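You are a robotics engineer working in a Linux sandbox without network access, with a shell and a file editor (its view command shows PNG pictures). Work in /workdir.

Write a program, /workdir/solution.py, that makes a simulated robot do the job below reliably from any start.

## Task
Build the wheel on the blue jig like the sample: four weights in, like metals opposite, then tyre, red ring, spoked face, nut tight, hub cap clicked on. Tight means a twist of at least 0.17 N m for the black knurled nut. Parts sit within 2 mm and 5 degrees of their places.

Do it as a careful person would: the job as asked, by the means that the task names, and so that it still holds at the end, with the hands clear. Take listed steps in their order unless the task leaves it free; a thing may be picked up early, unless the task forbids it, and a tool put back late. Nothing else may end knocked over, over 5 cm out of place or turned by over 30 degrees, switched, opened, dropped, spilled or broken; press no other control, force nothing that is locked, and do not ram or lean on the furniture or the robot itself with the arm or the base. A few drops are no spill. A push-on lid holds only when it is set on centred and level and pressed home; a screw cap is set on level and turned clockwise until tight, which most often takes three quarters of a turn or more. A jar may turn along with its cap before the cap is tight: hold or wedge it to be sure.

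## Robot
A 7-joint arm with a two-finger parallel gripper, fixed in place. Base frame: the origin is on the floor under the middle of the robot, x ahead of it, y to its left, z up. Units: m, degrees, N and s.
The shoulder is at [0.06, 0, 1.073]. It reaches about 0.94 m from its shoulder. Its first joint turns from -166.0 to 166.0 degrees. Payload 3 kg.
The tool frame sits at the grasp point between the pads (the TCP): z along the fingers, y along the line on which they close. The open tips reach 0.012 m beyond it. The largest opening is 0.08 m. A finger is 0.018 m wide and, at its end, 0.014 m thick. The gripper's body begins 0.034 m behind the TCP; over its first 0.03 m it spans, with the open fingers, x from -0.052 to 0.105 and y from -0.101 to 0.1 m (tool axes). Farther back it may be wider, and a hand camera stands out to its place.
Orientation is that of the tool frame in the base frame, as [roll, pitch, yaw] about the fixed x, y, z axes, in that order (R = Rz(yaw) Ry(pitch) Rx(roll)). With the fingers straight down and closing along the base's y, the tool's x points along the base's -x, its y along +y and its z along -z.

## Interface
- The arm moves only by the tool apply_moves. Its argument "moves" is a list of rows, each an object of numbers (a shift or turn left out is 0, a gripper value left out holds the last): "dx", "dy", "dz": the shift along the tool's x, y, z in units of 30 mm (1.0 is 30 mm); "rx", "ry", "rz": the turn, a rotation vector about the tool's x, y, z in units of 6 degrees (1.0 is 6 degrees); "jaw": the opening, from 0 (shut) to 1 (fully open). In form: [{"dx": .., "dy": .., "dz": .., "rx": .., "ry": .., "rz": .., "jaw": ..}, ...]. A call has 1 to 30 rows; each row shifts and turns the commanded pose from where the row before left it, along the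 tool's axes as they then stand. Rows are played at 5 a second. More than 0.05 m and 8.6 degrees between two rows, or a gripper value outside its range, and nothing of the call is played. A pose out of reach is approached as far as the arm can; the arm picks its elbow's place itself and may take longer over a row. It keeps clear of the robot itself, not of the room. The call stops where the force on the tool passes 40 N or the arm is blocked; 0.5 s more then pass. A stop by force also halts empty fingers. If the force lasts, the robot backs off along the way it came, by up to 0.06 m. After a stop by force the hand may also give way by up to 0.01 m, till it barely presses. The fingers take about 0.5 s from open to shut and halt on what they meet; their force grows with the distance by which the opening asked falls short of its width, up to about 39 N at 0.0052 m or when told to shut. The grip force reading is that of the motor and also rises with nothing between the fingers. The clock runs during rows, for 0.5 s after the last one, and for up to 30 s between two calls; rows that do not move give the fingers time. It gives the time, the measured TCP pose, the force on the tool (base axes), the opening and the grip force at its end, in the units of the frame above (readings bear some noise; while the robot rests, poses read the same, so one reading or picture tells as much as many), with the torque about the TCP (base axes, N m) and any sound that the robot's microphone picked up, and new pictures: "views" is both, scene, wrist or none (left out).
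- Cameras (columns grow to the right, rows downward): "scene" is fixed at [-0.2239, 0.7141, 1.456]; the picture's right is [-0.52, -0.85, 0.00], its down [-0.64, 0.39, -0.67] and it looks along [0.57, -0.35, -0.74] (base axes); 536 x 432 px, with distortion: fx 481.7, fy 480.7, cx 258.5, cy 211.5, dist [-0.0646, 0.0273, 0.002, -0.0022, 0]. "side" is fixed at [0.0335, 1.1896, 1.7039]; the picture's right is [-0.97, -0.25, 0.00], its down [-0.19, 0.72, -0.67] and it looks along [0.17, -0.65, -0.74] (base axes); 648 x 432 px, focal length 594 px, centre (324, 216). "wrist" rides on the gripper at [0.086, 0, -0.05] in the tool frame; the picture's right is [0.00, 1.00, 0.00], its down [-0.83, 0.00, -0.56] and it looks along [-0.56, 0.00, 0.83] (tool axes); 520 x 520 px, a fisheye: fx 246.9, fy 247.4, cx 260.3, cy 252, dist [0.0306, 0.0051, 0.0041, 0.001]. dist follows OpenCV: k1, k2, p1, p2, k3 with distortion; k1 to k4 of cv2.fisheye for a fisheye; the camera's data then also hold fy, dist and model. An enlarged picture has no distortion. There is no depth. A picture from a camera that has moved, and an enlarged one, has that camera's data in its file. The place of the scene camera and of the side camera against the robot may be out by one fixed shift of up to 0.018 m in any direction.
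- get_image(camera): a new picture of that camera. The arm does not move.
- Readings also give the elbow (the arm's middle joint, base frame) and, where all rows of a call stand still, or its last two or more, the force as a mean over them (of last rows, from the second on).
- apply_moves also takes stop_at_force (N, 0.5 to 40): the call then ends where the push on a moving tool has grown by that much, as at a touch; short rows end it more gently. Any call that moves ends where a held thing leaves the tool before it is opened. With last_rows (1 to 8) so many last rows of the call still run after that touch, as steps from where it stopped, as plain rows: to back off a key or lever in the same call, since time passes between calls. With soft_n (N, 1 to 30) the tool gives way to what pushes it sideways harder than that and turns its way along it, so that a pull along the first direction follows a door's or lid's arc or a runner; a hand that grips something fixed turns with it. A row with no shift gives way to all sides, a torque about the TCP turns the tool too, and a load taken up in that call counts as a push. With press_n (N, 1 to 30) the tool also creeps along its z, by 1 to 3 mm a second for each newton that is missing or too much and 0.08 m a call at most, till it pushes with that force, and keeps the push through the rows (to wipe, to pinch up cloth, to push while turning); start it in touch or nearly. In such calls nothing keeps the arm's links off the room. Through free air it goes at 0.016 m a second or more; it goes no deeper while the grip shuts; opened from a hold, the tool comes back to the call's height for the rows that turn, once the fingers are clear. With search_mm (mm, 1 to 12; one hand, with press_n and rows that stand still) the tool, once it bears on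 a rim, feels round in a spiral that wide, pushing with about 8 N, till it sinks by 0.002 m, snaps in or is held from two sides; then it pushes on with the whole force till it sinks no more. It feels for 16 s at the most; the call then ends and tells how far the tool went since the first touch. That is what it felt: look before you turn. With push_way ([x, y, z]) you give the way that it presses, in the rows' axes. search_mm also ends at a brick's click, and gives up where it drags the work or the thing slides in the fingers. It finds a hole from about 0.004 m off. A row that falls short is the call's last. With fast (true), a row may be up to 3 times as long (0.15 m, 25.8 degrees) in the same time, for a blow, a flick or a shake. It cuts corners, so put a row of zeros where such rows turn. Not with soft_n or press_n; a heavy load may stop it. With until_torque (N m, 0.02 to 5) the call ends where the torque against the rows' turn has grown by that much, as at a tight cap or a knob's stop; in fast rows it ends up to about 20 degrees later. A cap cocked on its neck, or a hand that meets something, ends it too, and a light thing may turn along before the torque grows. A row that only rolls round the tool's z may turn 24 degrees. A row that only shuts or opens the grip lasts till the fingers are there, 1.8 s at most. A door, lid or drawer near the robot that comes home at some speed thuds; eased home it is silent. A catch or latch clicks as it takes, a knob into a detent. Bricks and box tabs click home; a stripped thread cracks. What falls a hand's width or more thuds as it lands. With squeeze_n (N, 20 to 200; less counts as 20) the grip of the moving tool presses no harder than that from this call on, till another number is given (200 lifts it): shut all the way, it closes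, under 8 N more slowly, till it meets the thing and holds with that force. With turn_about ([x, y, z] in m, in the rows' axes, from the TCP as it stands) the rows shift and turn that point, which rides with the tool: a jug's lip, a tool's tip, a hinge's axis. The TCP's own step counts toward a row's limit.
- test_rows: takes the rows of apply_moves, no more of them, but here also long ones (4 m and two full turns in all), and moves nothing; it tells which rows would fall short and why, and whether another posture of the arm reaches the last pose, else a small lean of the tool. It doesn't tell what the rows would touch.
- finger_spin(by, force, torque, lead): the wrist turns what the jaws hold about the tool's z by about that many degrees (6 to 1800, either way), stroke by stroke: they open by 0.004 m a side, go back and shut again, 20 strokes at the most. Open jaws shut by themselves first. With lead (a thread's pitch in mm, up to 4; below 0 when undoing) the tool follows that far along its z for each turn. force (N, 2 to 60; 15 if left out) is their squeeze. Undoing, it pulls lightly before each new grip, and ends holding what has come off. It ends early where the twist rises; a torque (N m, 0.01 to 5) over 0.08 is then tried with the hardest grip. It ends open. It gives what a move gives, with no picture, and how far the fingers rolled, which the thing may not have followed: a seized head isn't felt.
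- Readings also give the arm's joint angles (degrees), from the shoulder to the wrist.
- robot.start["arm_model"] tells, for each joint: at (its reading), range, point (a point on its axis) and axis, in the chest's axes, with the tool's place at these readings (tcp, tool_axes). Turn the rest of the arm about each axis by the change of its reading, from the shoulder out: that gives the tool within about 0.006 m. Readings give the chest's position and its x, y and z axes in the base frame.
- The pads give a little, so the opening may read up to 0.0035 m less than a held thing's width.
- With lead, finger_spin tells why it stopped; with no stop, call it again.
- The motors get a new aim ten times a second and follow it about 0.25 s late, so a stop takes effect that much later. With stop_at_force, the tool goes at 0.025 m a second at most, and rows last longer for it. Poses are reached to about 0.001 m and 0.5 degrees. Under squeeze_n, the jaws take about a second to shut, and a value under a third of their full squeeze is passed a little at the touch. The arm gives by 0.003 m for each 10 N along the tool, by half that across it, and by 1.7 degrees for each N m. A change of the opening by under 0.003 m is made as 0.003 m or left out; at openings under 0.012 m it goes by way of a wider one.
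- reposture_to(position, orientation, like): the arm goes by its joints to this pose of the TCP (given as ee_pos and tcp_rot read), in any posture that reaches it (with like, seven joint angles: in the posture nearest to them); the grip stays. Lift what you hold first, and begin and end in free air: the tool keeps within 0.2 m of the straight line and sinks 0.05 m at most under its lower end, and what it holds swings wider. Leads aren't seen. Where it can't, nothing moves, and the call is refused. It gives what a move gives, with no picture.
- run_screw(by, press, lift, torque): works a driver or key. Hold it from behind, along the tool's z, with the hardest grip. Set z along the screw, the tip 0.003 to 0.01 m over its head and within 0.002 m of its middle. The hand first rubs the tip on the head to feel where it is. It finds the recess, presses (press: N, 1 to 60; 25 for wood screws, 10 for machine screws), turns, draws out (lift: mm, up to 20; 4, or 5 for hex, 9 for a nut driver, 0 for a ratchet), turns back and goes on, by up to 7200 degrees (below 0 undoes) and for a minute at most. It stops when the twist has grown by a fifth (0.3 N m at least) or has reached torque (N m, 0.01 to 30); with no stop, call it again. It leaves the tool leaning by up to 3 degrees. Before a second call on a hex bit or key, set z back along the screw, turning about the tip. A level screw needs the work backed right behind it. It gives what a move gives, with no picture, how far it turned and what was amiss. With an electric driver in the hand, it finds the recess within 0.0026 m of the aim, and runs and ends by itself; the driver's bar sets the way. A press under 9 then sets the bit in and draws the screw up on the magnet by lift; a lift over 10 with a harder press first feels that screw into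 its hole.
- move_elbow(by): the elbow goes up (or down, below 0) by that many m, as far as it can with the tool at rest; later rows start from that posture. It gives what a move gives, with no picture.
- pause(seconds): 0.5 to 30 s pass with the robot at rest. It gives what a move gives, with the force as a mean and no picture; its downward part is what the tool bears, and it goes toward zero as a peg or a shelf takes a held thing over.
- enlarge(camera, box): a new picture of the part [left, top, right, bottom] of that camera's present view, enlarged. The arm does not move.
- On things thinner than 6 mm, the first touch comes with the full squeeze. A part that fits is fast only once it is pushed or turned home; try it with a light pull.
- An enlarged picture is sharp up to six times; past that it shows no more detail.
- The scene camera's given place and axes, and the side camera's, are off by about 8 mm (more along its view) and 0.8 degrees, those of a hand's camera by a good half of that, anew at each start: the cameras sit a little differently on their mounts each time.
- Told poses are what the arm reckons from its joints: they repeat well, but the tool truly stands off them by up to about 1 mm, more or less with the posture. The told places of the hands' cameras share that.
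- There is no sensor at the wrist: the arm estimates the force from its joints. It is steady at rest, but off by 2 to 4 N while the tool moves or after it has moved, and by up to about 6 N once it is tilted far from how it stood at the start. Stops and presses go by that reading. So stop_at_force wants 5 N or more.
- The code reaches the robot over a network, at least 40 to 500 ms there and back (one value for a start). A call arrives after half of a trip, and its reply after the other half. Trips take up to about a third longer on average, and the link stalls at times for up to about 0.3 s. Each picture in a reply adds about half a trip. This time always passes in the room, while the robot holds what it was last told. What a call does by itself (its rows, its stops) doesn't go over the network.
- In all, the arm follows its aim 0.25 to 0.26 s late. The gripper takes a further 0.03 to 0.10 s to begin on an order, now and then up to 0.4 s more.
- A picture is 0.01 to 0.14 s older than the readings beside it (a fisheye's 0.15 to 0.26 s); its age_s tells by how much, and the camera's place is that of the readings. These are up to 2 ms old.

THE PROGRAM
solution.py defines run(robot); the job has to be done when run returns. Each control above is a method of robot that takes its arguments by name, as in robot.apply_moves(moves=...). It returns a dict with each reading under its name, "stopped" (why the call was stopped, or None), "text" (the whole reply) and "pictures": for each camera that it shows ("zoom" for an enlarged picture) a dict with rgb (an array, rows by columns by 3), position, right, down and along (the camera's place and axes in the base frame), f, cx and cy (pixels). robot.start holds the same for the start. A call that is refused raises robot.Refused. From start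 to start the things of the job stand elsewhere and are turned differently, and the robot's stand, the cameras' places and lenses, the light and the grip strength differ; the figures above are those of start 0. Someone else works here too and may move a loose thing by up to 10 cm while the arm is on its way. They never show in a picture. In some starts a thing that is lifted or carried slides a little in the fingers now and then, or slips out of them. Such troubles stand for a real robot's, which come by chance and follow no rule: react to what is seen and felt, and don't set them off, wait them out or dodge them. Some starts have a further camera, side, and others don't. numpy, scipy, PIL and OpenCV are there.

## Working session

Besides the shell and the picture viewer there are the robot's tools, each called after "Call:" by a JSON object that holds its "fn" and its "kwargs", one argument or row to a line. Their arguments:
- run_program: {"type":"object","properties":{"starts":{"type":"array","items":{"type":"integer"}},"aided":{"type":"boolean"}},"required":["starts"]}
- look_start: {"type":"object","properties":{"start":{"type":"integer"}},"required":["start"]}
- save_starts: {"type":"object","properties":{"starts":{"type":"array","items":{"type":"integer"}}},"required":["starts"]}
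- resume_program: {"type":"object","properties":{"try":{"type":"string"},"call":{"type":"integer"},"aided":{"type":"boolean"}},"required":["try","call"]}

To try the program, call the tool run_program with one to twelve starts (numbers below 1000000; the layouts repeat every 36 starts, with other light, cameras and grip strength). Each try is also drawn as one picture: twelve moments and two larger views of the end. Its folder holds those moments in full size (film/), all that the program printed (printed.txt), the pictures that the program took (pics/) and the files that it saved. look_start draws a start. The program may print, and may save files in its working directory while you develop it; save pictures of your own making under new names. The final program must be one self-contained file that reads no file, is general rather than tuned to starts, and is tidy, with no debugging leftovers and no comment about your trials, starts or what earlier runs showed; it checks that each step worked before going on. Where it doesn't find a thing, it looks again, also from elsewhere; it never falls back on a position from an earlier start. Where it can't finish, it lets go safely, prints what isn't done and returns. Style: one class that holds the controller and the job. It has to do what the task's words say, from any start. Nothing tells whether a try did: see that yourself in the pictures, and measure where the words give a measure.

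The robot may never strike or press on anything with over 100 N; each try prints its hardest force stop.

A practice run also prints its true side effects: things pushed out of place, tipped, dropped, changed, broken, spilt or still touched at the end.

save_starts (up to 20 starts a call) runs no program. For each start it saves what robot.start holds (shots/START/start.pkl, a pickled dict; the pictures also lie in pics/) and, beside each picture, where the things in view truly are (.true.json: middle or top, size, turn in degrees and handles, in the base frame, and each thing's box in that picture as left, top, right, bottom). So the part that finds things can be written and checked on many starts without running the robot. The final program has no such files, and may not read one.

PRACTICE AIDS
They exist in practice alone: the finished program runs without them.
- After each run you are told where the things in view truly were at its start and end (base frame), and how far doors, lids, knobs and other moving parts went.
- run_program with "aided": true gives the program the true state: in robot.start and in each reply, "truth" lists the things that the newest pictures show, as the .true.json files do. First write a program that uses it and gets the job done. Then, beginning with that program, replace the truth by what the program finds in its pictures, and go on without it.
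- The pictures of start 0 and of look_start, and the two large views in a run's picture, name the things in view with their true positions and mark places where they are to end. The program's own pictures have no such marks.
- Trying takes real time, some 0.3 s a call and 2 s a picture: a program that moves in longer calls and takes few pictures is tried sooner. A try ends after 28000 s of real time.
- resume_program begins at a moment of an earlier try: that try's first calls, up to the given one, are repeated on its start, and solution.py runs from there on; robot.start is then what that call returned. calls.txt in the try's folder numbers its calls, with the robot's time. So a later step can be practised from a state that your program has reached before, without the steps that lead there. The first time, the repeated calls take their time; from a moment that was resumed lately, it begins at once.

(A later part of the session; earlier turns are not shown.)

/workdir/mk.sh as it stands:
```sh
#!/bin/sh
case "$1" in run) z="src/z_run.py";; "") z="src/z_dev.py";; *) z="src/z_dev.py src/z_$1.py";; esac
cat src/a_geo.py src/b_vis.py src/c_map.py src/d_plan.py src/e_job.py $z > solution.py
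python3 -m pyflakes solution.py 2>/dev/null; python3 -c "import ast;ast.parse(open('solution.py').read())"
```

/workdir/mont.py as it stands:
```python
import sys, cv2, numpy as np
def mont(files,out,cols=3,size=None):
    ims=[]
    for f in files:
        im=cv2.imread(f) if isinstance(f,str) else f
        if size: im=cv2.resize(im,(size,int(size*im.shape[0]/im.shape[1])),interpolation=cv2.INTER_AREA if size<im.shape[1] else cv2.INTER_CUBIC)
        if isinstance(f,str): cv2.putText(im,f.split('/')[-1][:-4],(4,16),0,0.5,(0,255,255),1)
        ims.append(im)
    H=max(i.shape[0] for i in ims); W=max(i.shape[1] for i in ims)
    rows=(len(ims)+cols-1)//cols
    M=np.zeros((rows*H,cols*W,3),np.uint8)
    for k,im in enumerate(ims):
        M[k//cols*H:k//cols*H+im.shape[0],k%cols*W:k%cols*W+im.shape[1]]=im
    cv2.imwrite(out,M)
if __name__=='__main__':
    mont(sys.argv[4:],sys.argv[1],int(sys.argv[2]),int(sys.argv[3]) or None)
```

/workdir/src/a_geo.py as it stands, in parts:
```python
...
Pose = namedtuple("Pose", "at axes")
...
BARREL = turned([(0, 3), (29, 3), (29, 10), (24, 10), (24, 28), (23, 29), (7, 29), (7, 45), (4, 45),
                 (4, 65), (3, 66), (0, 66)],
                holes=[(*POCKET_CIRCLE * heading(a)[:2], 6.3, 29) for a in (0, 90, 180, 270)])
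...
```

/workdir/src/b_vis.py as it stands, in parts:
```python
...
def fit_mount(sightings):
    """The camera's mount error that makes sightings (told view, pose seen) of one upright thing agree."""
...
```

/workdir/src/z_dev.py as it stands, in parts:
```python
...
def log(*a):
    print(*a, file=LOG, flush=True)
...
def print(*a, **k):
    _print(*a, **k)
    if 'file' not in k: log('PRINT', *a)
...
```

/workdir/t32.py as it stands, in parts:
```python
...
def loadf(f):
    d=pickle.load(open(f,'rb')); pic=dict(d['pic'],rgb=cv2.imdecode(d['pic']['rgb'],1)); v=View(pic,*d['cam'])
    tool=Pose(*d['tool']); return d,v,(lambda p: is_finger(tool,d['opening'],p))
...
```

```bash
cd /workdir && cat src/b_vis.py src/d_plan.py
```

```text
# ---------------------------------------------------------------- pictures

def view_of(picture, mount=np.zeros(6)):
    """A picture with its camera's pose, corrected by the error of the camera's mount."""
    told = Rotation.from_matrix(np.stack([picture[k] for k in ("right", "down", "along")], 1))
    return View(picture, *nudged(Pose(np.asarray(picture["position"]), told.as_matrix()), mount))


def project(view, points):
    lens = view.picture
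    q = (points - view.at) @ view.axes
    k = lens.get("dist")
    if lens.get("model") == "fisheye":
        r = np.hypot(q[..., 0], q[..., 1]) + 1e-9
        t = np.arctan2(r, q[..., 2])
        s = t * t
        xy = q[..., :2] * (t * (1 + s * (k[0] + s * (k[1] + s * (k[2] + s * k[3])))) / r)[..., None]
    else:
        xy = q[..., :2] / np.maximum(q[..., 2:], 1e-6)
        if k is not None:
            s = np.minimum((xy * xy).sum(-1, keepdims=True), 1.0)
            xy = xy * (1 + s * (k[0] + s * k[1]))
    return (lens["cx"], lens["cy"]) + xy * (lens["f"], lens.get("fy", lens["f"]))


def in_frame(view, pixels):
    height, width = view.picture["rgb"].shape[:2]
    return ((pixels > 3) & (pixels < (width - 4, height - 4))).all(-1)


def sample(image, pixels):
    """The image's values at a two-dimensional array of pixels."""
    return cv2.remap(image, np.float32(pixels), None, cv2.INTER_LINEAR)


def is_inside(shape, pose, points):
    q = (points - pose.at) @ pose.axes / (0.1 * MM)
    rows = np.clip(np.int32(q[..., 2] + 10.5), 0, shape.solid.shape[0] - 1)
    columns = np.minimum(np.int32(np.hypot(q[..., 0], q[..., 1]) + 0.5), shape.solid.shape[1] - 1)
    return shape.solid[rows, columns]


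def finger_thickness(z):
    """In mm, at z mm along the tool."""
    return np.interp(-z, (-12, 6, 24, 34), (14, 15.5, 26, 26))


def is_finger(tool, opening, points):
    x, y, z = np.moveaxis((points - tool.at) @ tool.axes / MM, -1, 0)
    depth = np.abs(y) - opening / MM / 2
    return (np.abs(x) < 10) & (z < 13) & (depth > 0.3) & (depth < finger_thickness(z) + 1)


def edges_of(shape, eye):
    """Points on a shape's edges and on its outline as seen from `eye`, and the edges' directions."""
    points, ways = [], []
    for x, y, r, z in shape.circles:
        angles = np.linspace(0, 360, int(30 + 2.5 * r), endpoint=False)
        points.append((x, y, z) + r * heading(angles))
        ways.append(heading(angles + 90))
    for r, low, high in shape.walls:
        half = np.degrees(np.arccos(min(r * MM / np.hypot(*eye[:2]), 1.0)))
        heights = np.arange(low + 0.7, high - 0.5, 1.0)[:, None]
        for angle in azimuth(eye) + np.array([-half, half]):
            points.append(r * heading(angle) + heights * UP)
            ways.append(np.ones_like(heights) * UP)
    return np.concatenate(points) * MM, np.concatenate(ways)


def visible_edges(view, group, pose, is_screen):
    """The edges that show of a group of (shape, pose within the group), in the group's axes."""
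    points, ways = [], []
    for shape, place in group:
        whole = compose(pose, place)
        on, along = edges_of(shape, (view.at - whole.at) @ whole.axes)
        points.append(place.at + on @ place.axes.T)
        ways.append(along @ place.axes.T)
    points, ways = np.concatenate(points), np.concatenate(ways)
    world = pose.at + points @ pose.axes.T
    steps = np.r_[np.arange(0.4, 6, 0.4), np.arange(6, 75, 1.0)] * MM
    sights = unit(view.at - world)
    rays = world[:, None] + sights[:, None] * steps[:, None]
    hidden = is_screen(rays) | (np.abs((sights * (ways @ pose.axes.T)).sum(1, keepdims=True)) > 0.95)
    for shape, place in group:
        hidden |= is_inside(shape, compose(pose, place), rays)
    shown = ~hidden.any(1) & in_frame(view, project(view, world))
    return points[shown], ways[shown]


def edge_pixels(view, pose, points, ways):
    """Where edge points lie in the picture, and the normals of their edges there."""
    pixels = project(view, pose.at + points @ pose.axes.T)
    ahead = unit(project(view, pose.at + (points + 0.1 * MM * ways) @ pose.axes.T) - pixels)
    return pixels, ahead[:, ::-1] * (1, -1)


def slopes(rgb, blur):
    """The colour gradients along the columns and rows, and the strength from which one counts."""
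    soft = cv2.GaussianBlur(np.float32(rgb), (0, 0), blur)
    across, down = (cv2.Sobel(soft, cv2.CV_32F, *way, scale=0.125) for way in ((1, 0), (0, 1)))
    return across, down, (1.2 + 0.022 * soft.mean(-1)) / np.sqrt(blur)


def best_shift(field, pixels, normals, reach):
    """The shift in the picture that lays the most model edges on like-directed picture edges."""
    steps = np.arange(-int(reach / 2), int(reach / 2) + 1) * 2
    shifts = np.stack(np.meshgrid(steps, steps), -1).reshape(-1, 2)
    shifts = shifts[np.hypot(*shifts.T) <= reach]
    doubled = np.stack([normals[:, 0] ** 2 - normals[:, 1] ** 2, 2 * normals.prod(1)], -1)
    scores = np.concatenate([(sample(field, block[:, None] + pixels) * doubled).sum((1, 2))
                             for block in np.array_split(shifts, len(shifts) // 4000 + 1)])
    return shifts[scores.argmax()], scores.max() / (len(pixels) + 20)


def snap(gradients, pixels, normals, window):
    """For each edge point: how far along its normal the picture's edge lies, and how sure it is."""
    offsets = np.arange(-window - 1, window + 1.1, 0.5)
    across, down, floor = (sample(g, pixels[:, None] + normals[:, None] * offsets[:, None]) for g in gradients)
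    nx, ny = normals[:, 0, None, None], normals[:, 1, None, None]
    strength = np.linalg.norm(across * nx + down * ny, axis=-1)
    askew = np.linalg.norm(across * ny - down * nx, axis=-1)
    sure = np.clip(strength ** 2 - 3 * askew ** 2, 0, None) / (strength ** 2 + floor ** 2 + 1e-6)
    before, at, after = strength[:, :-2], strength[:, 1:-1], strength[:, 2:]
    peaks = (at >= before) & (at > after)
    merit = peaks * sure[:, 1:-1] * np.exp(-0.5 * (offsets[1:-1] / window) ** 2)
    best = np.arange(len(pixels)), merit.argmax(1)
    bend = np.maximum(2 * at[best] - before[best] - after[best], 1e-6)
    fine = np.clip(0.25 * (after[best] - before[best]) / bend, -0.25, 0.25)
    return offsets[1:-1][best[1]] + fine, (peaks * sure[:, 1:-1])[best]


def fit_pose(view, group, guesses, spread, reach, is_screen):
    """Lays a group's edges on the picture. Returns its pose and the share of its edges found.

    The search runs `reach` mm round each guess; `spread` tells how free the pose is along and
    about its own axes (mm, degrees); `is_screen` tells which points lie in something else.
    """
    rgb, spread = view.picture["rgb"], np.maximum(spread, 1e-3)
    across, down, floor = slopes(rgb, 2.0)
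    field = np.stack([(across ** 2 - down ** 2).sum(-1), 2 * (across * down).sum(-1)], -1)
    field /= ((across ** 2 + down ** 2).sum(-1) + floor ** 2)[..., None]
    scale = view.picture["f"] * MM / np.linalg.norm(guesses[0].at - view.at)
    ranked = []
    for guess in guesses:
        points, ways = visible_edges(view, group, guess, is_screen)
        if len(points) >= FEW_EDGES:
            pixels, normals = edge_pixels(view, guess, points, ways)
            ranked.append((*best_shift(field, pixels, normals, reach * scale), guess, points, ways))
    gradients, found = slopes(rgb, 1.0), [(guesses[0], 0.0, 0)]
    for shift, _, guess, points, ways in sorted(ranked, key=lambda entry: -entry[1])[:3 + len(guesses) // 30]:
        step = np.zeros(6)
        for window in (0, 6, 5, 4, 3, 2, 2, 1.5):
            pose = nudged(guess, step)
            if window in (6, 3):
                points, ways = visible_edges(view, group, pose, is_screen)
                if len(points) < FEW_EDGES:
                    break
            pixels, normals = edge_pixels(view, pose, points, ways)
            offsets, sure = snap(gradients, pixels, normals, window) if window else (normals @ shift, 1.0)
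            moved = [edge_pixels(view, nudged(guess, step + d), points, ways)[0] for d in 0.01 * np.eye(6)]
            jacobian = 100 * ((moved - pixels) * normals).sum(-1).T * spread
            change = np.zeros(6)
            for _ in range(6):
                misses = (offsets - jacobian @ change) / (0.4 * window or np.inf)
                weighted = jacobian.T * sure / (1 + misses ** 2) ** 2 * 100 / len(points)
                change = np.linalg.solve(weighted @ jacobian + np.eye(6), weighted @ offsets - step / spread)
            step = step + change * spread
        else:
            found.append((nudged(guess, step), float((sure * (np.abs(offsets) < 1.2)).mean()), len(points)))
    return max(found, key=lambda entry: entry[1] * np.sqrt(entry[2]))[:2]


def fit_twice(looks, shape, guesses, reach):
    """The pose of a part that a look from the side and one from above agree on, or None."""
    poses, planes, top = [], [], upright(shape.height * UP)
    for view, is_screen in looks:
        pose, quality = fit_pose(view, [(shape, HERE)], poses or guesses, (3, 3, 2, 3, 3, 0), reach, is_screen)
        if quality < 0.35:
            return None
        poses.append(pose)
        sight = unit(compose(pose, top).at - view.at)
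        planes.append(np.eye(3) - np.outer(sight, sight))
    feet = np.concatenate([plane @ compose(pose, top).at for plane, pose in zip(planes, poses)])
    point, misses, *_ = np.linalg.lstsq(np.concatenate(planes), feet, rcond=None)
    return compose(Pose(point, poses[0].axes), inverse(top)) if misses.sum() < (1.5 * MM) ** 2 else None


def fit_fallen(looks, shape, spot):
    """The pose of a part that lies in any way with its middle near a spot, or None."""
    view, is_screen = looks[0]
    guesses = [centred(shape, spot + rise * UP, axes)
               for rise in np.arange(0, 0.45 * shape.radius, 8 * MM) for axes in every_way(shape)]
    for _ in range(2):
        guesses = variations(shape, fit_pose(view, [(shape, HERE)], guesses, (3, 3, 2, 3, 3, 0), 12, is_screen)[0])
    return fit_twice(looks, shape, guesses, 12)


def changed_spot(befores, afters, foot, size):
    """Where on the wheel a thing of some size has appeared between two sets of views, and how clearly."""
    steps, hub = np.arange(-44, 45, 2), foot + 0.03 * UP
    grid = foot + MM * np.stack(np.meshgrid(steps, steps, steps + 42), -1).reshape(len(steps), -1, 3)
    score = (apart(grid, foot) < 45 * MM) & (grid[..., 2] < foot[2] + 85 * MM - 0.6 * apart(grid, foot))
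    for before, after in zip(befores, afters):
        old, new = (np.log(cv2.GaussianBlur(np.float32(view.picture["rgb"]), (0, 0), 1) + 15) for view in (before, after))
        old = np.roll(old, np.int32(np.round(project(after, hub) - project(before, hub))), (1, 0))
        old += np.median(new - old, (0, 1))
        change = np.maximum(new - cv2.dilate(old, np.ones((5, 5))), cv2.erode(old, np.ones((5, 5))) - new).max(-1)
        blur = 0.8 * size * after.picture["f"] / np.linalg.norm(hub - after.at)
        score = score * sample(cv2.GaussianBlur(np.float32(ramp(change, 0.05, 0.15)), (0, 0), blur), project(after, grid))
    return grid[np.unravel_index(score.argmax(), score.shape)], float(np.sqrt(score.max()))


def fit_mount(sightings):
    """The camera's mount error that makes sightings (told view, pose seen) of one upright thing agree."""
    def misses(x):
        thing, rows = upright(x[6:9] * MM, x[9]), [x[:6] / (4, 4, 10, 1, 1, 1), [(x[8] - FOOT / MM) / 0.5]]
        for view, pose in sightings:
            camera = Pose(view.at, view.axes)
            seen = compose(nudged(camera, x[:6]), compose(inverse(camera), pose))
            twist = turn_between(thing.axes, seen.axes)
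            twist[2] = (twist[2] + 45) % 90 - 45
            rows += [(compose(seen, TOP_OF_BARREL).at - compose(thing, TOP_OF_BARREL).at) / (0.3 * MM), twist / 0.15]
        return np.concatenate(rows)

    first = sightings[0][1]
    x = least_squares(misses, np.r_[np.zeros(6), first.at / MM, azimuth(first.axes[:, 0])], loss="soft_l1")
    return x.x[:6], upright(x.x[6:9] * MM, x.x[9]), float(np.abs(x.fun[7:]).max())


def settled(view, shape, pose):
    """A fitted pose set level, and slid along the line of sight onto the bench if it is that near."""
    place = resting_place(shape, pose)
    if abs(place[2] - BENCH) < 2.2 * MM:
        sight = place + min(shape.height, 2 * shape.radius) * UP - view.at
        place = place + sight / sight[2] * (BENCH - place[2])
    return levelled(shape, pose, place)


def bluest_spot(views):
    """The place within reach that the most views show as a blue patch, and how clearly."""
    steps = np.arange(-1, 1, 4 * MM)
    grid = np.stack(np.meshgrid(steps + SHOULDER[0], steps, [BENCH + 8 * MM]), -1)[:, :, 0]
    votes = np.zeros(grid.shape[:2], np.float32)
    for view in views:
        red, green, blue = np.float32(sample(view.picture["rgb"], project(view, grid))).transpose(2, 0, 1)
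        votes += (blue > 1.9 * red + 10) & (blue > 1.25 * green) & ((grid - view.at) @ view.axes[:, 2] > 0)
    votes = cv2.GaussianBlur(votes, (0, 0), 8) * (apart(grid, SHOULDER) < 0.92)
    best = np.unravel_index(votes.argmax(), votes.shape)
    return grid[best], float(votes[best])


def map_values(bench, layer, points):
    """A layer of the bench map under some points."""
    cells = np.int32(np.round((points[..., :2] - bench.grid[0, 0, :2]) / MAP_CELL))
    cells = np.clip(cells, 0, np.array(layer.shape[::-1]) - 1)
    return layer[cells[..., 1], cells[..., 0]]


def room_round(mask):
    """For each cell of the bench map, how far the nearest cell of the mask is."""
    return cv2.distanceTransform(np.uint8(~mask), cv2.DIST_L2, 5).clip(0, 1000) * MAP_CELL


# ---------------------------------------------------------------- the hand's shape and its grips

def finger_points(opening, play=0.0):
    """Points on the fingers, in the tool's axes, taking in a further opening by `play`."""
    outline = list(product((-9, 9), np.linspace(0, 1, 6))) + list(product((-4.5, 0, 4.5), (0, 1)))
    rings = [(x, share, z) for z in (*range(12, -14, -2), -17, -22, -28) for x, share in outline]
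    x, share, z = np.transpose(rings + list(product((-4.5, 0, 4.5), (0.33, 0.67), (12,))))
    y = opening / MM / 2 + share * (finger_thickness(z) + play / MM / 2)
    return MM * np.r_[np.c_[x, y, z], np.c_[x, -y, z]]


BODY = MM * np.array(
    [(x, y, z) for y in range(-100, 101, 10) for x, z in ((-18, -34), (0, -34), (18, -34), (-30, -50),
                                                          (30, -50), (-32, -90), (32, -90))]
    + [(x, y, z) for y in (-16, 0, 16) for x, z in ((-38, -45), (-52, -45), (-52, -70), (55, -65),
                                                    (75, -62), (88, -56), (99, -52), (105, -62))]
    + [(*(50 * heading(a)[:2]), z) for a in range(0, 360, 30) for z in (-110, -150)])


LEANS = (0, 10, 17, 24, 28, 32, 36, 40, -15, -24, -30, -35, -40)
BLOCKED = 1000.0


def lowest_edge(lean):
    """Where the finger tips' lowest edge lies from the TCP, with the hand at yaw 0."""
    return hand_axes(0, lean) @ np.array([-9 * np.sign(lean), 0, 12]) * MM


def grip_on(kind, posture, yaw, lean, x, y, tip):
    """The grip on a part in some posture with the TCP over x, y and the finger tips at height `tip` (mm)."""
    tool = Pose(np.array([x, y, tip]) * MM - lowest_edge(lean)[2] * UP, hand_axes(yaw, lean))
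    pose = compose(inverse(posture), tool)
    wall = (np.linspace(0, kind.top, 100)[:, None] * MM * UP - pose.at) @ pose.axes / MM
    held = kind.top * np.mean((np.abs(wall[:, 0]) < 9) & (wall[:, 2] < 12))
    lost = max(1 - held / (kind.top - kind.tip), 0)
    awkward = (lean / 12) ** 2 + max(-lean / 12, 0) + (x / 4) ** 2
    cost = awkward * (1 if posture is HERE else 0.2) + (lost / 0.3) ** 2
    return Grip(pose, kind.shape.height / MM if yaw % 180 else kind.width, held, cost if lost < 0.63 else BLOCKED)


def standing_grips(kind, shallow):
    shifts = (0, -2.5, 2.5, -4.5, 4.5) if kind.shape is WEIGHT else (0,)
    raises = (0, 0.25, 0.5) if shallow else (0,)
    return [grip_on(kind, HERE, 0, lean, shift, side, kind.tip + raised * (kind.top - kind.tip))
            for lean, shift, side, raised in product(LEANS, shifts, {kind.side, -kind.side}, raises)]


def fallen_grips(kind):
    """Grips on a small part that lies or is upside down; those that lean far can turn it by a quarter."""
    lying, height = resting(kind.shape, 90), kind.shape.height / MM
    across = product((0, 180), (0, 20, 35, 45, 50, 57, -26, -31, -39), (0, 16 - height / 2, height / 2 - 16), (0,))
    by_the_ends = product((90, 270), (0, 20, 35), (0,), (0, -4.5, 4.5))
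    return ([grip_on(kind, lying, *way, 1.5) for way in (*across, *by_the_ends)]
            + [grip_on(kind, resting(kind.shape, 180), 0, lean, 0, 0, 3) for lean in (0, 17, 30, 36)])


def hinge_of(tool, pose):
    """Where a held part's axis passes the pads: it swivels about this pose's y and slides along its z."""
    axis, closing = pose.axes[:, 2], tool.axes[:, 1]
    along = (tool.at + 7 * MM * tool.axes[:, 2] - pose.at) @ axis
    up = unit(UP - closing[2] * closing)
    return Pose(pose.at + along * axis, np.stack([np.cross(closing, up), closing, up], 1))


def all_round(places, step=6, postures=(HERE,)):
    """The poses of a part in some postures at some places, turned all the way round in steps."""
    return stacked(compose(upright(place, spin), posture)
                   for place, spin, posture in product(np.atleast_2d(places), range(0, 360, step), postures))


def posts_of(shape, pose):
    """Upright cylinders (x, y, radius, top) that take in a part."""
    if tilt(pose) > 10:
        centres = pose.at + np.outer((0.15, 0.5, 0.85), shape.height * pose.axes[:, 2])
        return [(x, y, shape.radius + MM, z + shape.radius) for x, y, z in centres]
    steps = {BARREL.height: [(44, -6), (37, 6), (29, 10), (24, 29), (7, 45), (4, 66)],
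             TYRE.height: [(48, 36)], NUT.height: [(12.3, 10), (7, 13.5)]}
    posts = [(*pose.at[:2], r * MM, pose.at[2] + z * MM)
             for r, z in steps.get(shape.height, [(shape.radius / MM, shape.height / MM)])]
    if shape is BARREL:
        corners = pose.at + 40 * MM * heading(np.arange(45, 360, 90)) @ pose.axes.T
        posts += [(x, y, 17 * MM, z - 6 * MM) for x, y, z in corners]
    return posts


def clearance(points, posts):
    """For each row of points: how far it stays from all posts, as far as that is under a centimetre."""
    gaps = np.full(len(points), 0.01)
    low, high = points.min((0, 1)) - 0.01, points.max((0, 1)) + 0.01
    for x, y, radius, top in posts:
        if top > low[2] and low[0] - radius < x < high[0] + radius and low[1] - radius < y < high[1] + radius:
            beside = np.hypot(points[..., 0] - x, points[..., 1] - y) - radius
            gaps = np.minimum(gaps, np.maximum(beside, points[..., 2] - top).min(1))
    return gaps


def can_reach(tools):
    fingers = tools.axes[..., 2]
    outward = np.degrees(np.arctan2((fingers * heading(bearing(tools.at))).sum(-1), -fingers[..., 2]))
    return ((spare_reach(tools) > 0) & (np.abs(swing(tools) - 225) < 153)
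            & (outward < np.minimum(46, 80 * apart(tools.at, SHOULDER) - 12))
            & (fingers[..., 2] < -0.45) & (np.abs(tools.axes[..., 2, 1]) < 0.6))
```

```bash
cd /workdir && cat src/c_map.py src/z_dev.py src/z_verb.py; cat lg.sh sm.sh
```

```text
# ---------------------------------------------------------------- the bench from above

WOOD, DARK, GREY, RED, GOLD, DULL, SEEN = range(7)
LEVELS = np.array([9, 16, 24, 34, 46, 60, 80, 110, 160]) * MM
MAP_CELL = 3 * MM

# How each part looks from above: heights to look at, and bands (inner and outer radius, colour).
LOOKS = {
    "tyre": ((36,), [(28, 41, DARK), (0, 22, DULL), (54, 62, WOOD)]),
    "ring": ((8,), [(22.5, 27.5, RED), (0, 16, DULL), (33, 38, WOOD)]),
    "face": ((9,), [(20, 24, GREY), (6, 9, GREY), (30, 35, WOOD)]),
    "nut": ((10,), [(5, 11, DARK), (17, 21, WOOD)]),
    "cap": ((11,), [(0, 8.5, GOLD), (16, 20, WOOD)]),
    "brass": ((27, 9), [(0, 4, GOLD), (15, 19, WOOD)]),
    "steel": ((27, 9), [(0, 4, GREY), (15, 19, WOOD)]),
    "sample": ((50,), [(25.5, 28.5, RED), (33, 42, DARK)]),
}


def tints(rgb, blur, usable=True):
    """How red, blue and light each pixel is, on a log scale that is balanced on the bench's wood."""
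    logs = np.log(cv2.GaussianBlur(np.float32(rgb), (0, 0), blur) + 4)
    red, blue, light = logs[..., 0] - logs[..., 1], logs[..., 2] - logs[..., 1], logs[..., 1]
    brown = usable & (red > 0.15) & (blue < -0.15)
    if brown.sum() < 2000:
        return red, blue, light - 4.5
    return red - np.median(red[brown]) + 0.28, blue - np.median(blue[brown]) - 0.33, light - np.median(light[brown])


def woodness(red, blue):
    return np.float32(ramp(np.abs(red - 0.27), 0.22, 0.15) * ramp(np.abs(blue + 0.33), 0.28, 0.2))


def shine_of(view, metal):
    """For each pixel: how far it looks like an upward face of that metal. Upright faces mirror the bench."""
    red, blue, light = tints(view.picture["rgb"], 1.5)
    if metal == "brass":
        return np.float32(ramp(blue, -0.45, -0.65) * ramp(red, 0.55, 0.45))
    return np.float32(ramp(blue, -0.24, -0.12) * ramp(blue, 0.4, 0.25) * ramp(red, 0.22, 0.14) * ramp(light, -1.2, -0.8))


def lying_blob(view, shine, place, reach):
    """The pose of a lying weight within `reach` mm that best fills a shining patch on the wood, and how well."""
    centre, shine = place + 9 * MM * UP, shine[::4, ::4]
    pixel, scale = project(view, centre) / 4, view.picture["f"] * MM / 4 / np.linalg.norm(centre - view.at)
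    rows, columns = np.indices(shine.shape)
    half, fits = int(19 * scale), []
    for spin in range(0, 180, 5):
        normals = np.array([turn(angle * heading(spin)) @ UP for angle in range(-90, 91, 6)])
        sight = unit(view.at - centre)
        bright = normals[(normals @ sight > 0) & (2 * normals @ sight * normals[:, 2] > sight[2] - 0.2)]
        corners = np.concatenate([place + 6 * MM * (UP + bright) + end * MM * heading(spin) for end in (-12.5, 12.5)])
        outline = cv2.convexHull(np.float32(project(view, corners) / 4 - pixel + half))
        inside = cv2.fillConvexPoly(np.zeros((2 * half + 1,) * 2, np.float32), np.int32(outline * 16), 1, shift=4)
        band = cv2.dilate(inside, np.ones((int(3 * scale) * 2 + 1,) * 2)) - inside
        scores = cv2.filter2D(shine, -1, inside / inside.sum() - 1.5 * band / band.sum())
        scores[np.hypot(columns - pixel[0], rows - pixel[1]) > reach * scale] = -1
        fits.append((float(scores.max()), spin, *np.unravel_index(scores.argmax(), scores.shape)))
    fill, spin, row, column = max(fits)
    ray = view.axes @ np.array([4 * column - view.picture["cx"], 4 * row - view.picture["cy"], view.picture["f"]])
    place = view.at + ray / ray[2] * (centre - view.at)[2] - 9 * MM * UP
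    surround = place + (heading(np.arange(0, 360, 6)) * (20, 12, 0)) @ turn(spin * UP).T * MM
    on_wood = sample(woodness(*tints(view.picture["rgb"], 1.5)[:2]), project(view, surround)[None]).mean()
    return compose(upright(place, spin), resting(WEIGHT, 90)), ramp(fill, 0.3, 0.6) * ramp(on_wood, 0.25, 0.45)


def fit_loose(view, key, place, reach, is_screen):
    """The pose of a loose part within `reach` mm of a place, and how well it fits the picture."""
    group = [(KINDS[key].shape, HERE)]
    guesses = [upright(place), upright(place + 4 * MM * UP)]
    pose, quality = fit_pose(view, group, guesses, (10, 10, 3, 1, 1, 0), reach, is_screen)
    if KINDS[key].shape is not WEIGHT:
        return pose, quality
    shine = shine_of(view, key)
    top = project(view, pose.at + WEIGHT.height * UP + 3 * MM * heading(np.arange(0, 360, 15)))[None]
    # In the lamp's glare either metal looks white.
    glare = ramp(sample(view.picture["rgb"], top)[..., 1].mean(), 190, 215)
    quality *= max(ramp(sample(shine, top).mean(), 0.2, 0.6), glare)
    if quality > 0.6:
        return pose, quality
    guess, fill = lying_blob(view, shine, place, reach + 8)
    lying, edges = fit_pose(view, group, [guess], (0.3, 1, 2, 3, 0.3, 0), 1, is_screen)
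    return max((pose, quality), (lying, fill * (0.3 + 0.6 * edges)), key=lambda fit: fit[1])


def colour_classes(view):
    """For each pixel of a wrist picture: how far it is wood, dark, grey, red, gold, dull and usable."""
    rows, columns = np.indices(view.picture["rgb"].shape[:2])
    usable = (rows < 322) & (np.hypot(rows - view.picture["cy"], columns - view.picture["cx"]) < 250)
    red, blue, light = tints(view.picture["rgb"], 0.6, usable)
    neutral = ramp(blue, -0.17, -0.08) * ramp(red, 0.2, 0.1) * ramp(blue, 0.35, 0.2)
    wood = woodness(red, blue)
    dark = ramp(light, -0.3, -0.55) * ramp(blue, -0.26, -0.14)
    gold = ramp(blue - 0.25 * light, -0.55, -0.7) * ramp(red, 0.45, 0.35)
    hole = ramp(cv2.morphologyEx(light, cv2.MORPH_BLACKHAT, np.ones((19, 19))), 0.5, 0.7)
    classes = wood * (1 - hole), dark, neutral * ramp(light, -0.45, -0.2), ramp(red, 0.6, 0.85), gold
    dull = np.maximum(wood, ramp(light, -0.3, -0.55))
    return np.float32(np.stack([*classes, dull, np.ones_like(dull)], -1) * usable[..., None])


def grid_under(views, cell, margin):
    places = np.array([view.at[:2] for view in views])
    xs, ys = (np.arange(low - margin, high + margin, cell) for low, high in zip(places.min(0), places.max(0)))
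    return np.stack(np.meshgrid(xs, ys, [BENCH]), -1)[:, :, 0]


def mosaic(views, colours, grid, height, sharpness):
    """The colour classes on a level plane, steep and near views counting the most."""
    total = np.zeros(grid.shape[:2] + (SEEN + 1,), np.float32)
    for view, classes in zip(views, colours):
        near = np.ix_(np.abs(grid[:, 0, 1] - view.at[1]) < 0.3, np.abs(grid[0, :, 0] - view.at[0]) < 0.3)
        points = grid[near] + height * UP
        steep = unit(view.at - points)[..., 2:]
        total[near] += sample(classes, project(view, points)) * steep ** sharpness
    return total / (total[..., SEEN:] + 0.01 * 0.7 ** sharpness)


def candidates(views, kinds):
    """For each kind of part: (score, place) of the spots that look like it, the best first."""
    colours, cell, found = [colour_classes(view) for view in views], 1.25, {}
    grid = grid_under(views, cell * MM, 0.2)
    for kind in kinds:
        heights, bands = LOOKS[kind]
        best = 0.0
        for height in heights:
            plane, score = mosaic(views, colours, grid, height * MM, 10), 1.0 if height == heights[0] else 0.85
            for inner, outer, colour in bands:
                radii = np.hypot(*np.indices((2 * int(outer / cell) + 1,) * 2) - int(outer / cell)) * cell
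                band = np.float32((radii >= inner) & (radii <= outer))
                share = cv2.filter2D(plane[..., colour], -1, band / band.sum())
                score = score * (ramp(share, 0.15, 0.75) if colour == WOOD else share)
            best = np.maximum(best, cv2.GaussianBlur(np.float32(score), (0, 0), 1.0))
        peaks = (best > 0.12) & (best == cv2.dilate(best, np.ones((29, 29))))
        found[kind] = sorted(zip(best[peaks], grid[peaks]), key=lambda entry: -entry[0])
    return found


def bench_map(views, known):
    """Where the bench is, and how high things on it may stand: what no view sees wood through.

    Known things, given by their undersides and radii, are left out, but not what they stand on.
    """
    colours = [colour_classes(view) for view in views]
    grid = grid_under(views, MAP_CELL, 0.25)
    ground = mosaic(views, colours, grid, 0.0, 6)
    wood = cv2.morphologyEx(np.uint8(ground[..., WOOD] > 0.6), cv2.MORPH_OPEN, np.ones((5, 5)))
    labels = cv2.connectedComponents(wood)[1]
    largest = np.uint8(labels == 1 + np.bincount(labels.ravel(), minlength=2)[1:].argmax())
    bench = np.zeros_like(wood)
    if largest.any():
        cv2.fillConvexPoly(bench, cv2.convexHull(cv2.findNonZero(largest)), 1)
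    bench = cv2.erode(bench & (ground[..., SEEN] > 0.9), np.ones((5, 5))) > 0
    standing = bench & (mosaic(views, colours, grid, LEVELS[0], 10)[..., WOOD] < 0.45)
    for place, radius in known:
        standing &= apart(grid, place) > radius
    heights = np.float32(standing * LEVELS[1])
    for level, above in zip(LEVELS[1:], LEVELS[2:]):
        standing &= mosaic(views, colours, grid, level, 2)[..., WOOD] < 0.15
        heights[standing] = above
    for place, _ in known:
        heights[apart(grid, place) < 7 * MM] = LEVELS[1] * (place[2] > BENCH + 2 * MM)
    # Thin, shiny rims hardly show, so what stands high is taken to be a little wider.
    skyline = cv2.dilate(np.minimum(heights, 0.08), np.ones((11, 11)))
    return SimpleNamespace(grid=grid, heights=heights, skyline=skyline, rims=np.minimum(skyline, 0.046),
                           room=room_round(heights > 0), elbow_room=room_round((heights > 0) | ~bench))


import functools, pickle, traceback, time
np.set_printoptions(precision=1, suppress=True, linewidth=200)
LOG = open('log.txt', 'w'); FITS = []; CUR = []
def log(*a):
    print(*a, file=LOG, flush=True)
_fit = fit_pose
def fit_pose(view, group, guesses, spread, reach, is_screen):
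    pose, q = _fit(view, group, guesses, spread, reach, is_screen)
    b = CUR[0]; n = len(FITS); FITS.append(0)
    p, w = visible_edges(view, group, pose, is_screen)
    im = view.picture['rgb'][..., ::-1].copy()
    if len(p):
        px, nn = edge_pixels(view, pose, p, w); o, s = snap(slopes(view.picture['rgb'], 1.0), px, nn, 1.5)
        for u, oo, ss in zip(px, o, s):
            cv2.circle(im, tuple(np.int32(u * 16)), 16, (0, 255, 0) if ss > 0.4 and abs(oo) < 1.2 else (255, 0, 255), -1, cv2.LINE_AA, 4)
    cv2.imwrite(f'f{n:03d}.jpg', im, [cv2.IMWRITE_JPEG_QUALITY, 85])
    d = compose(inverse(guesses[0]), pose)
    log(f'      fit {n} q={q:.2f} n={len(p)} d', d.at / MM, turn_between(np.eye(3), d.axes))
    pic = dict(view.picture, rgb=cv2.imencode('.png', view.picture['rgb'])[1])
    pickle.dump(dict(pic=pic, cam=tuple(view[1:]), group=[(s.height, tuple(p)) for s, p in group], guesses=[tuple(g) for g in guesses], spread=spread, reach=reach,
                     tool=tuple(b.tool), opening=b.reading['grip_width'], pose=tuple(pose), q=q), open(f'f{n:03d}.pkl', 'wb'))
    return pose, q
def brief(x):
    if isinstance(x, SimpleNamespace) and hasattr(x, 'key'): return x.key
    if isinstance(x, SimpleNamespace) and hasattr(x, 'grip'):
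        a = compose(x.start, x.grip.pose); g = compose(x.goal, x.grip.pose)
        return f'cost {x.cost:.0f} w {x.grip.width:.0f} held {x.grip.held:.1f} lean {yaw_and_lean(a.axes)[1]:.0f}>{yaw_and_lean(g.axes)[1]:.0f} roll {np.degrees(a.axes[2,1]):.0f} sw {swing(a):.0f}>{swing(g):.0f} tilt {tilt(x.start):.0f}>{tilt(x.goal):.0f}'
    if isinstance(x, Pose): return f'{x.at / MM} t{tilt(x):.0f}' if x.at.ndim == 1 else ""
    if isinstance(x, tuple): return ' '.join(brief(v) for v in x)
    if isinstance(x, (float, np.floating)): return f'{x:.4g}'
    if isinstance(x, (list, np.ndarray)): return ''
    return str(x)[:40]
def wrap(name, pre):
    f = getattr(WheelBuilder, name)
    @functools.wraps(f)
    def g(self, *a, **k):
        if pre: log(f"{self.reading['clock']:.0f}s c{self.robot.n} > {name}", brief(a))
        r = f(self, *a, **k)
        if not pre or r is not None: log(f'   {name}', '' if pre else brief(a), '->', brief(r))
        return r
    setattr(WheelBuilder, name, g)
for n in 'fit_part set_aside put_down screw_down search press'.split():
    if hasattr(WheelBuilder, n): wrap(n, True)
for n in 'plan sight'.split(): wrap(n, False)
TW = []
_tw = WheelBuilder.twist
def tw(self, *a): r = _tw(self, *a); TW.append(round(r * 100)); return r
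WheelBuilder.twist = tw
_sd = WheelBuilder.screw_down
def sd(self, *a):
    try: return _sd(self, *a)
    finally: log('twists', *TW[-15:], 'n', len(TW))
WheelBuilder.screw_down = sd
NAMES = dict(brass='brass wheel', steel='steel wheel', tyre='crawler tyre', ring='bead ring', face='spoked', nut='knurled', cap='hub cap')
def truth(self, part, near):
    ts = [t for t in self.robot.truth.values() if NAMES[part.key] in t['name']]
    if not ts: return ''
    t = min(ts, key=lambda t: np.linalg.norm(np.array(t['centre']) - near))
    return f"TRUE {(np.array(t['centre']) - self.wheel.at) / MM} t{t['tilt']} err {(near - np.array(t['centre'])) / MM}"
_cs = changed_spot
def changed_spot(b, a, foot, size):
    r = _cs(b, a, foot, size); log('   changed', (r[0] - foot) / MM, round(r[1], 2))
    pickle.dump(([tuple(v) for v in b], [tuple(v) for v in a], foot, size), open(f'ch{len(FITS):03d}.pkl', 'wb')); return r
_fd = WheelBuilder.find
def fd(self, part):
    if part.pose: return _fd(self, part)
    try: return _fd(self, part)
    finally:
        if part.pose:
            m = middle(part.kind.shape, part.pose)
            log('FOUND', part.key, self.miss(part), f't{tilt(part.pose):.1f}', f'f{len(FITS) - 1}', truth(self, part, m))
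        else: log('LOST', part.key, truth(self, part, self.wheel.at))
WheelBuilder.find = fd
_in = WheelBuilder.is_in
def ii(self, part):
    r = _in(self, part); m = (self.held_pose.at - self.on_wheel(part, part.kind.release)) / MM
    if not r or np.abs(m).max() > 1.5: log('   is_in', r, m, round(tilt(self.held_pose), 1))
    return r
WheelBuilder.is_in = ii
_ls = WheelBuilder.longest_stroke
def ls(self, nut):
    s = _ls(self, nut); log('stroke', len(s), 'lean', round(yaw_and_lean(s[0].axes)[1]), 'swings', round(swing(s[0])), round(swing(s[-1]))); return s
WheelBuilder.longest_stroke = ls
_sv = WheelBuilder.survey
def sv(self):
    _sv(self); log('wheel', self.wheel.at / MM, round(apart(self.wheel.at, SHOULDER), 3), round(azimuth(self.wheel.axes[:, 0])))
    pickle.dump(dict(bench=vars(self.bench), wheel=tuple(self.wheel), parts=[p.pose and tuple(p.pose) for p in self.parts]), open('survey.pkl', 'wb'))
WheelBuilder.survey = sv
_cg = WheelBuilder.check_grip
def cg(self):
    g = self.grip; r = _cg(self); d = compose(g, inverse(self.grip))
    if np.linalg.norm(d.at) > 1.8 * MM or tilt(d) > 3 or not r: log('   GRIP moved', r, d.at / MM, round(tilt(d), 1), f'f{len(FITS) - 1}')
    return r
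WheelBuilder.check_grip = cg
class Spy:
    def __init__(s, r): s.r = r; s.n = 0; s.truth = {}; s.start = r.start; s.Refused = r.Refused
    def __getattr__(s, name):
        def call(**k):
            s.n += 1; r = INJECT(s, name, k) or getattr(s.r, name)(**k)
            if r.get('truth') and r.get('pictures'):
                seen = {t['name'] for t in r['truth']}
                s.truth = {**{a: t for a, t in s.truth.items() if t['name'] not in seen}, **{(t['name'], i): t for i, t in enumerate(r['truth'])}}
            if name != 'enlarge':
                heard = [l for l in r['text'].split('\n') if l.startswith(('heard', 'search', 'felt'))]
                opts = {a: b for a, b in k.items() if a in ('press_n', 'until_torque') or a == 'stop_at_force' and b > 7}
                if r['stopped'] or heard or opts or VERBOSE or max(np.abs(r['ft_force'])) > 8:
                    log(f"      c{s.n} {opts} at", np.array(r['ee_pos']) / MM, 'F', r['ft_force'], 'T', r['torque'], 'w', r['grip_width'], r['grip_force'], (r['stopped'] or '')[:110], heard or '', r['tcp_rot'] if VERBOSE or 'until_torque' in opts else '', r.get('heard', ''))
            return r
        return call
VERBOSE = False
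INJECT = lambda *a: None
_print = print
def print(*a, **k):
    _print(*a, **k)
    if 'file' not in k: log('PRINT', *a)
def run(robot):
    b = WheelBuilder(Spy(robot)); CUR.append(b)
    try: b.build()
    except Exception: traceback.print_exc(file=LOG); print(traceback.format_exc()[-400:])
    log('mount', b.mount, 'wheel', b.wheel and b.wheel.at / MM, 'cpu', time.process_time()); LOG.flush()

def INJECT(s, name, k):
    r = getattr(s.r, name)(**k)
    if name != 'enlarge':
        t = r['text']; tool = Pose(np.array(r['ee_pos']), Rotation.from_euler("xyz", r["tcp_rot"], degrees=True).as_matrix())
        log('V', s.n, len(k.get('moves', [])), r['ee_pos'], r['tcp_rot'], f'sw {swing(tool):.0f}', r['joint_angles'] if 'joint_angles' in r else r['joint angles'], [l for l in t.split('\n') if not l.startswith(('clock', 'ee_pos', 'tcp_rot', 'ft_f', 'mean', 'torque', 'grip', 'joint', 'elbow', 'chest'))])
    return r
_tv = WheelBuilder.travel
def tv(self, goal, *a, **k):
    log('GOAL', goal.at, yaw_and_lean(goal.axes), swing(goal)); return _tv(self, goal, *a, **k)
WheelBuilder.travel = tv
#!/bin/sh
# condensed log
grep -v '^      fit' runs/$1/log.txt | sed 's/stopped in row \([0-9]*\): the force on the tool changed.*/touch/; s/  */ /g; s/\[ /[/g; s/ \]/]/g' | cut -c1-${2:-170}
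#!/bin/sh
# one-run summary: only what is unusual
for d in runs/$1_*; do echo "== ${d#runs/} $(grep -h '^wheel' $d/log.txt | sed 's/  */ /g')"; sh lg.sh ${d#runs/} 400 | python3 -c "
import sys,re
last=None; out=[]; mx=0; cs=[]
for l in sys.stdin:
    l=l.rstrip()
    if l.startswith('FOUND'):
        v=[float(x) for x in re.search(r'\[(.*?)\]',l).group(1).split()]; t=float(re.search(r' t([\d.]+)',l).group(1))
        if max(map(abs,v))<1.3 and t<3: continue
    elif l.startswith(' plan'):
        m=re.search(r'cost (\d+)',l)
        if m and int(m.group(1))<20: continue
    elif l.startswith(' sight'):
        if float(l.split()[-1])>0.42 or ' 14 ->' in l: continue
    elif re.match(r'\d+s c\d+ > (fit_part|screw_down|put_down)',l) or l.startswith(('wheel','mount',' screw_down -> True','PRINT The wheel is')): continue
    if l!=last: print(l[:${2:-125}])
    last=l
" | head -${3:-14}; done
```

```bash
cd /workdir && ls runs | tail -12; head -30 runs/038_start143/log.txt | cut -c1-200; tail -3 runs/038_start143/log.txt; grep FOUND runs/038_start143/log.txt | cut -c1-170; cat t32.py; cat t26.py
```

```text
035_start130
035_start131
035_start133
037_start130
038_start129
038_start130
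038_start136
038_start137
038_start138
038_start140
038_start142
038_start143
      fit 0 q=0.83 n=604 d [ 2.6 -2.5  5. ] [-0.1 -0.1 44.2]
      fit 1 q=0.74 n=735 d [2.7 1.1 4.3] [-0.1 -0.1  0.2]
      fit 2 q=0.76 n=737 d [-0.2 -8.1  4.1] [ 0.2 -0.3  0.1]
      fit 3 q=0.73 n=735 d [-8.1  1.5  4.4] [ 0.1 -0.8  0. ]
      fit 4 q=0.75 n=758 d [0.2 0.5 4.3] [ 0.3 -0.8 -0. ]
      fit 5 q=0.60 n=257 d [ 0.3 -0.6 -0.4] [0.6 0.2 0. ]
   sight tyre  14 -> [570.1 166.8 750. ] t0 0.6041
      fit 6 q=0.66 n=242 d [ 1.3 -3.2 -0.2] [0.4 0.  0. ]
   sight tyre  14 -> [571.1 164.3 750. ] t0 0.6639
      fit 7 q=0.76 n=453 d [-1.6 -0.8 -2. ] [0.4 0.1 0. ]
   sight ring  14 -> [399.5 309.4 750. ] t0 0.7599
      fit 8 q=0.72 n=453 d [ 0.1 -3.1 -1.5] [0.3 0.1 0. ]
   sight ring  14 -> [401.3 307.4 750. ] t0 0.7247
      fit 9 q=0.73 n=453 d [ 0.1 -1.2 -0.9] [0.  0.3 0. ]
   sight face  14 -> [507.3 411.5 750. ] t0 0.7279
      fit 10 q=0.70 n=457 d [ 1.  -2.3  0. ] [ 0.2  0.2 -0. ]
   sight face  14 -> [508.1 410.3 750. ] t0 0.6998
      fit 11 q=0.54 n=260 d [-0.9 -1.  -0.2] [0.3 0.3 0. ]
   sight nut  14 -> [612.6  81.6 750. ] t0 0.5374
      fit 12 q=0.58 n=259 d [-0.  -4.   0.1] [ 0.1  0.6 -0. ]
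   sight nut  14 -> [613.4  78.6 750. ] t0 0.5791
      fit 13 q=0.77 n=130 d [-1.5 -0.8 -1.8] [-0.   0.1  0. ]
   sight cap  14 -> [504.5 234.4 750. ] t0 0.7712
      fit 14 q=0.84 n=131 d [ 0.2 -3.4 -0.9] [0.4 0.1 0. ]
   sight cap  14 -> [506.3 231.8 750. ] t0 0.8428
      fit 15 q=0.81 n=108 d [-0.3 -0.3 -2. ] [0.6 0.3 0. ]
   sight brass  14 -> [575.7 276.  750. ] t0 0.8137
      fit 16 q=0.81 n=110 d [ 1.  -2.2 -0.4] [ 0.4 -0.1  0. ]
   sight brass  14 -> [576.9 274.1 750. ] t0 0.8052
      fit 17 q=0.82 n=109 d [ 0.1  0.6 -0.6] [0.4 0.2 0. ]
PRINT Giving up: the tyre doesn't sit in its place
PRINT Not done: tyre, red ring, spoked face, nut, hub cap
mount [ 5.5  0.1  4.6  0.1 -0.2 -0.2] wheel [720.2 158.2 766.1] cpu 36.621147614
FOUND brass [ 0.2 -0.9  2. ] t0.5 f29 TRUE [  8.8 -11.6  27.9] t0 err [ 2.5 -0.8  2.1]
FOUND brass [ 1.6 -1.6  2.5] t0.8 f34 TRUE [-12.8  11.6  28. ] t0 err [ 2.9 -1.8  2.5]
FOUND steel [ 0.1 -1.8  1.8] t0.2 f40 TRUE [ 9.  10.8 28. ] t0 err [ 2.5 -1.4  1.9]
FOUND steel [ 0.2 -0.4  1.6] t0.4 f49 TRUE [-14.2 -10.2  27.9] t0 err [ 2.8 -1.3  1.8]
FOUND tyre [ 0.2 -0.4  2. ] t0.6 f56 TRUE [-2.2  0.8 27.9] t0 err [ 2.3 -1.3  2.2]
FOUND tyre [ 0.7 -0.6  2.2] t0.5 f58 TRUE [-2.2  0.8 27.9] t0 err [ 2.8 -1.5  2.3]
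FOUND tyre [ 0.9 -0.5  2.1] t0.6 f60 TRUE [-2.2  0.8 27.9] t0 err [ 2.9 -1.4  2.2]
FOUND tyre [ 1.2 -0.5  2.2] t0.5 f62 TRUE [-2.2  0.8 27.9] t0 err [ 3.2 -1.3  2.3]
FOUND tyre [ 1.1 -0.4  2.4] t0.6 f64 TRUE [-2.2  0.8 27.9] t0 err [ 3.2 -1.3  2.5]
FOUND tyre [ 1.1 -0.7  2.6] t0.6 f66 TRUE [-1.2  0.8 27.9] t0 err [ 2.1 -1.6  2.7]
exec(open('t26.py').read().rsplit('\nif __name__')[0])
import glob
def loadf(f):
    d=pickle.load(open(f,'rb')); pic=dict(d['pic'],rgb=cv2.imdecode(d['pic']['rgb'],1)); v=View(pic,*d['cam'])
    tool=Pose(*d['tool']); return d,v,(lambda p: is_finger(tool,d['opening'],p))
if __name__=='__main__':
    N2=turned([(4.3, 0), (8.5, 0), (8.5, 2), (12, 2), (12, 10), (7, 10), (7, 13.1), (6.6, 13.5), (4.3, 13.5)])
    N3=turned([(4.3, 0), (8.5, 0), (8.5, 2), (12, 2), (12, 10), (7, 10), (7, 13.1), (6.6, 13.5), (4.3, 13.5)],ragged=11)
    for run in sys.argv[1:]:
        for f in sorted(glob.glob(f'runs/{run}/f[0-9]*.pkl')):
            d,v,scr=loadf(f)
            if len(d['group'])==1 and abs(d['group'][0][0]-NUT.height)<1e-6 and d['q']>0.25:
                g=[Pose(*d['pose'])]; out=[]
                for sh in (NUT,N2):
                    p,q=fit_pose(v,[(sh,HERE)],g,d['spread'],3,scr); out.append(f'{q:.2f} {np.round((p.at-g[0].at)/MM,1)}')
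                print(f[-22:],f"t{tilt(g[0]):.0f} was {d['q']:.2f}",*out)
exec(open('t21.py').read().split("if __name__")[0])
from mont import mont
def load(run):
    d=pickle.load(open(f'runs/{run}/survey.pkl','rb')); b=mock(0.7,0); b.bench=SimpleNamespace(**d['bench']); b.bench.skyline=cv2.dilate(np.minimum(b.bench.heights,0.08),np.ones((11,11))); b.bench.rims=np.minimum(b.bench.skyline,0.046); b.wheel=Pose(*d['wheel'])
    for p,q in zip(b.parts,d['parts']): p.pose=q and Pose(*q)
    return b
def picture(b,half=0.3):
    h=b.bench.heights; im=np.zeros(h.shape+(3,),np.uint8)+60
    cols={16:(0,200,0),24:(0,200,200),34:(0,140,255),46:(0,0,255),60:(200,0,200),80:(255,0,0),110:(255,200,0),160:(255,255,255)}
    for k,c in cols.items(): im[np.abs(h/MM-k)<0.5]=c
    im[(b.bench.elbow_room==0)&(h==0)]=20
    im=cv2.resize(im,None,fx=3,fy=3,interpolation=cv2.INTER_NEAREST); o=b.bench.grid[0,0,:2]
    for x,y,r,t in b.posts()[:-1]: cv2.circle(im,tuple(np.int32((np.array([x,y])-o)/MM)),int(r/MM),(255,255,255),1)
    cv2.circle(im,tuple(np.int32((SHOULDER[:2]-o)/MM)),890,(150,150,150),1)
    c=np.int32((b.wheel.at[:2]-o)/MM); im=cv2.copyMakeBorder(im,600,600,600,600,0)
    return im[c[1]+600-250:c[1]+600+300,c[0]+600-450:c[0]+600+250][::-1].copy()
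if __name__=='__main__':
    mont([picture(load(r)) for r in sys.argv[1:]],'tmp/m2.png',2,640)
```

```bash
cd /workdir && sh lg.sh 038_start130 220 | head -40; cat runs/038_start130/calls.txt | head -40 | cut -c1-250
```

```text
PRINT Trying again: the arm didn't get where it was sent
PRINT Trying again: the arm didn't get where it was sent
PRINT Giving up: the arm didn't get where it was sent
PRINT Not done: brass weight, brass weight, steel weight, steel weight, tyre, red ring, spoked face, nut, hub cap
mount [0. 0. 0. 0. 0. 0.] wheel None cpu 0.647505704
1 0.8 s apply_moves
2 2.1 s move_elbow
3 7.5 s apply_moves
4 8.4 s apply_moves
5 9.4 s move_elbow
6 10.5 s apply_moves
7 11.4 s apply_moves
8 12.3 s move_elbow
9 13.2 s apply_moves
10 14.1 s apply_moves
11 15.2 s apply_moves
```

```bash
cd /workdir && cat > t45.py <<'EOF'
exec(open('t32.py').read().split("if __name__")[0])
np.set_printoptions(precision=1, suppress=True, linewidth=200)
def sightings(run):
    out=[]
    for i in range(5):
        try: d,v,scr=loadf(f'runs/{run}/f{i:03d}.pkl')
        except FileNotFoundError: break
        if d['q']>0.5 and abs(d['group'][0][0]-BARREL.height)<1e-6: out.append((v,Pose(*d['pose'])))
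    return out
if __name__=='__main__':
  for r in sorted(glob.glob('runs/03[4-8]_*')):
    run=r[5:]; s=sightings(run)
    if len(s)<4: continue
    m,w,res=fit_mount(s)
    errs=[]
    for l in open(r+'/log.txt'):
        if l.startswith('FOUND') and 'err' in l:
            e=np.array([float(x) for x in l.split('err [')[1].split(']')[0].split()])
            if np.abs(e).max()<5: errs.append(e)
    print(run,len(s),m,'res %.1f'%res,'err',np.median(errs,0) if errs else '')
EOF
sh mk.sh; python3 t45.py
```

```text
Traceback (most recent call last):
  File "/workdir/t45.py", line 1, in <module>
    exec(open('t32.py').read().split("if __name__")[0])
    ~~~~^^^^^^^^^^^^^^^^^^^^^^^^^^^^^^^^^^^^^^^^^^^^^^^
  File "<string>", line 1
    exec(open('t26.py').read().rsplit('\n
                                      ^
SyntaxError: unterminated string literal (detected at line 1)
```

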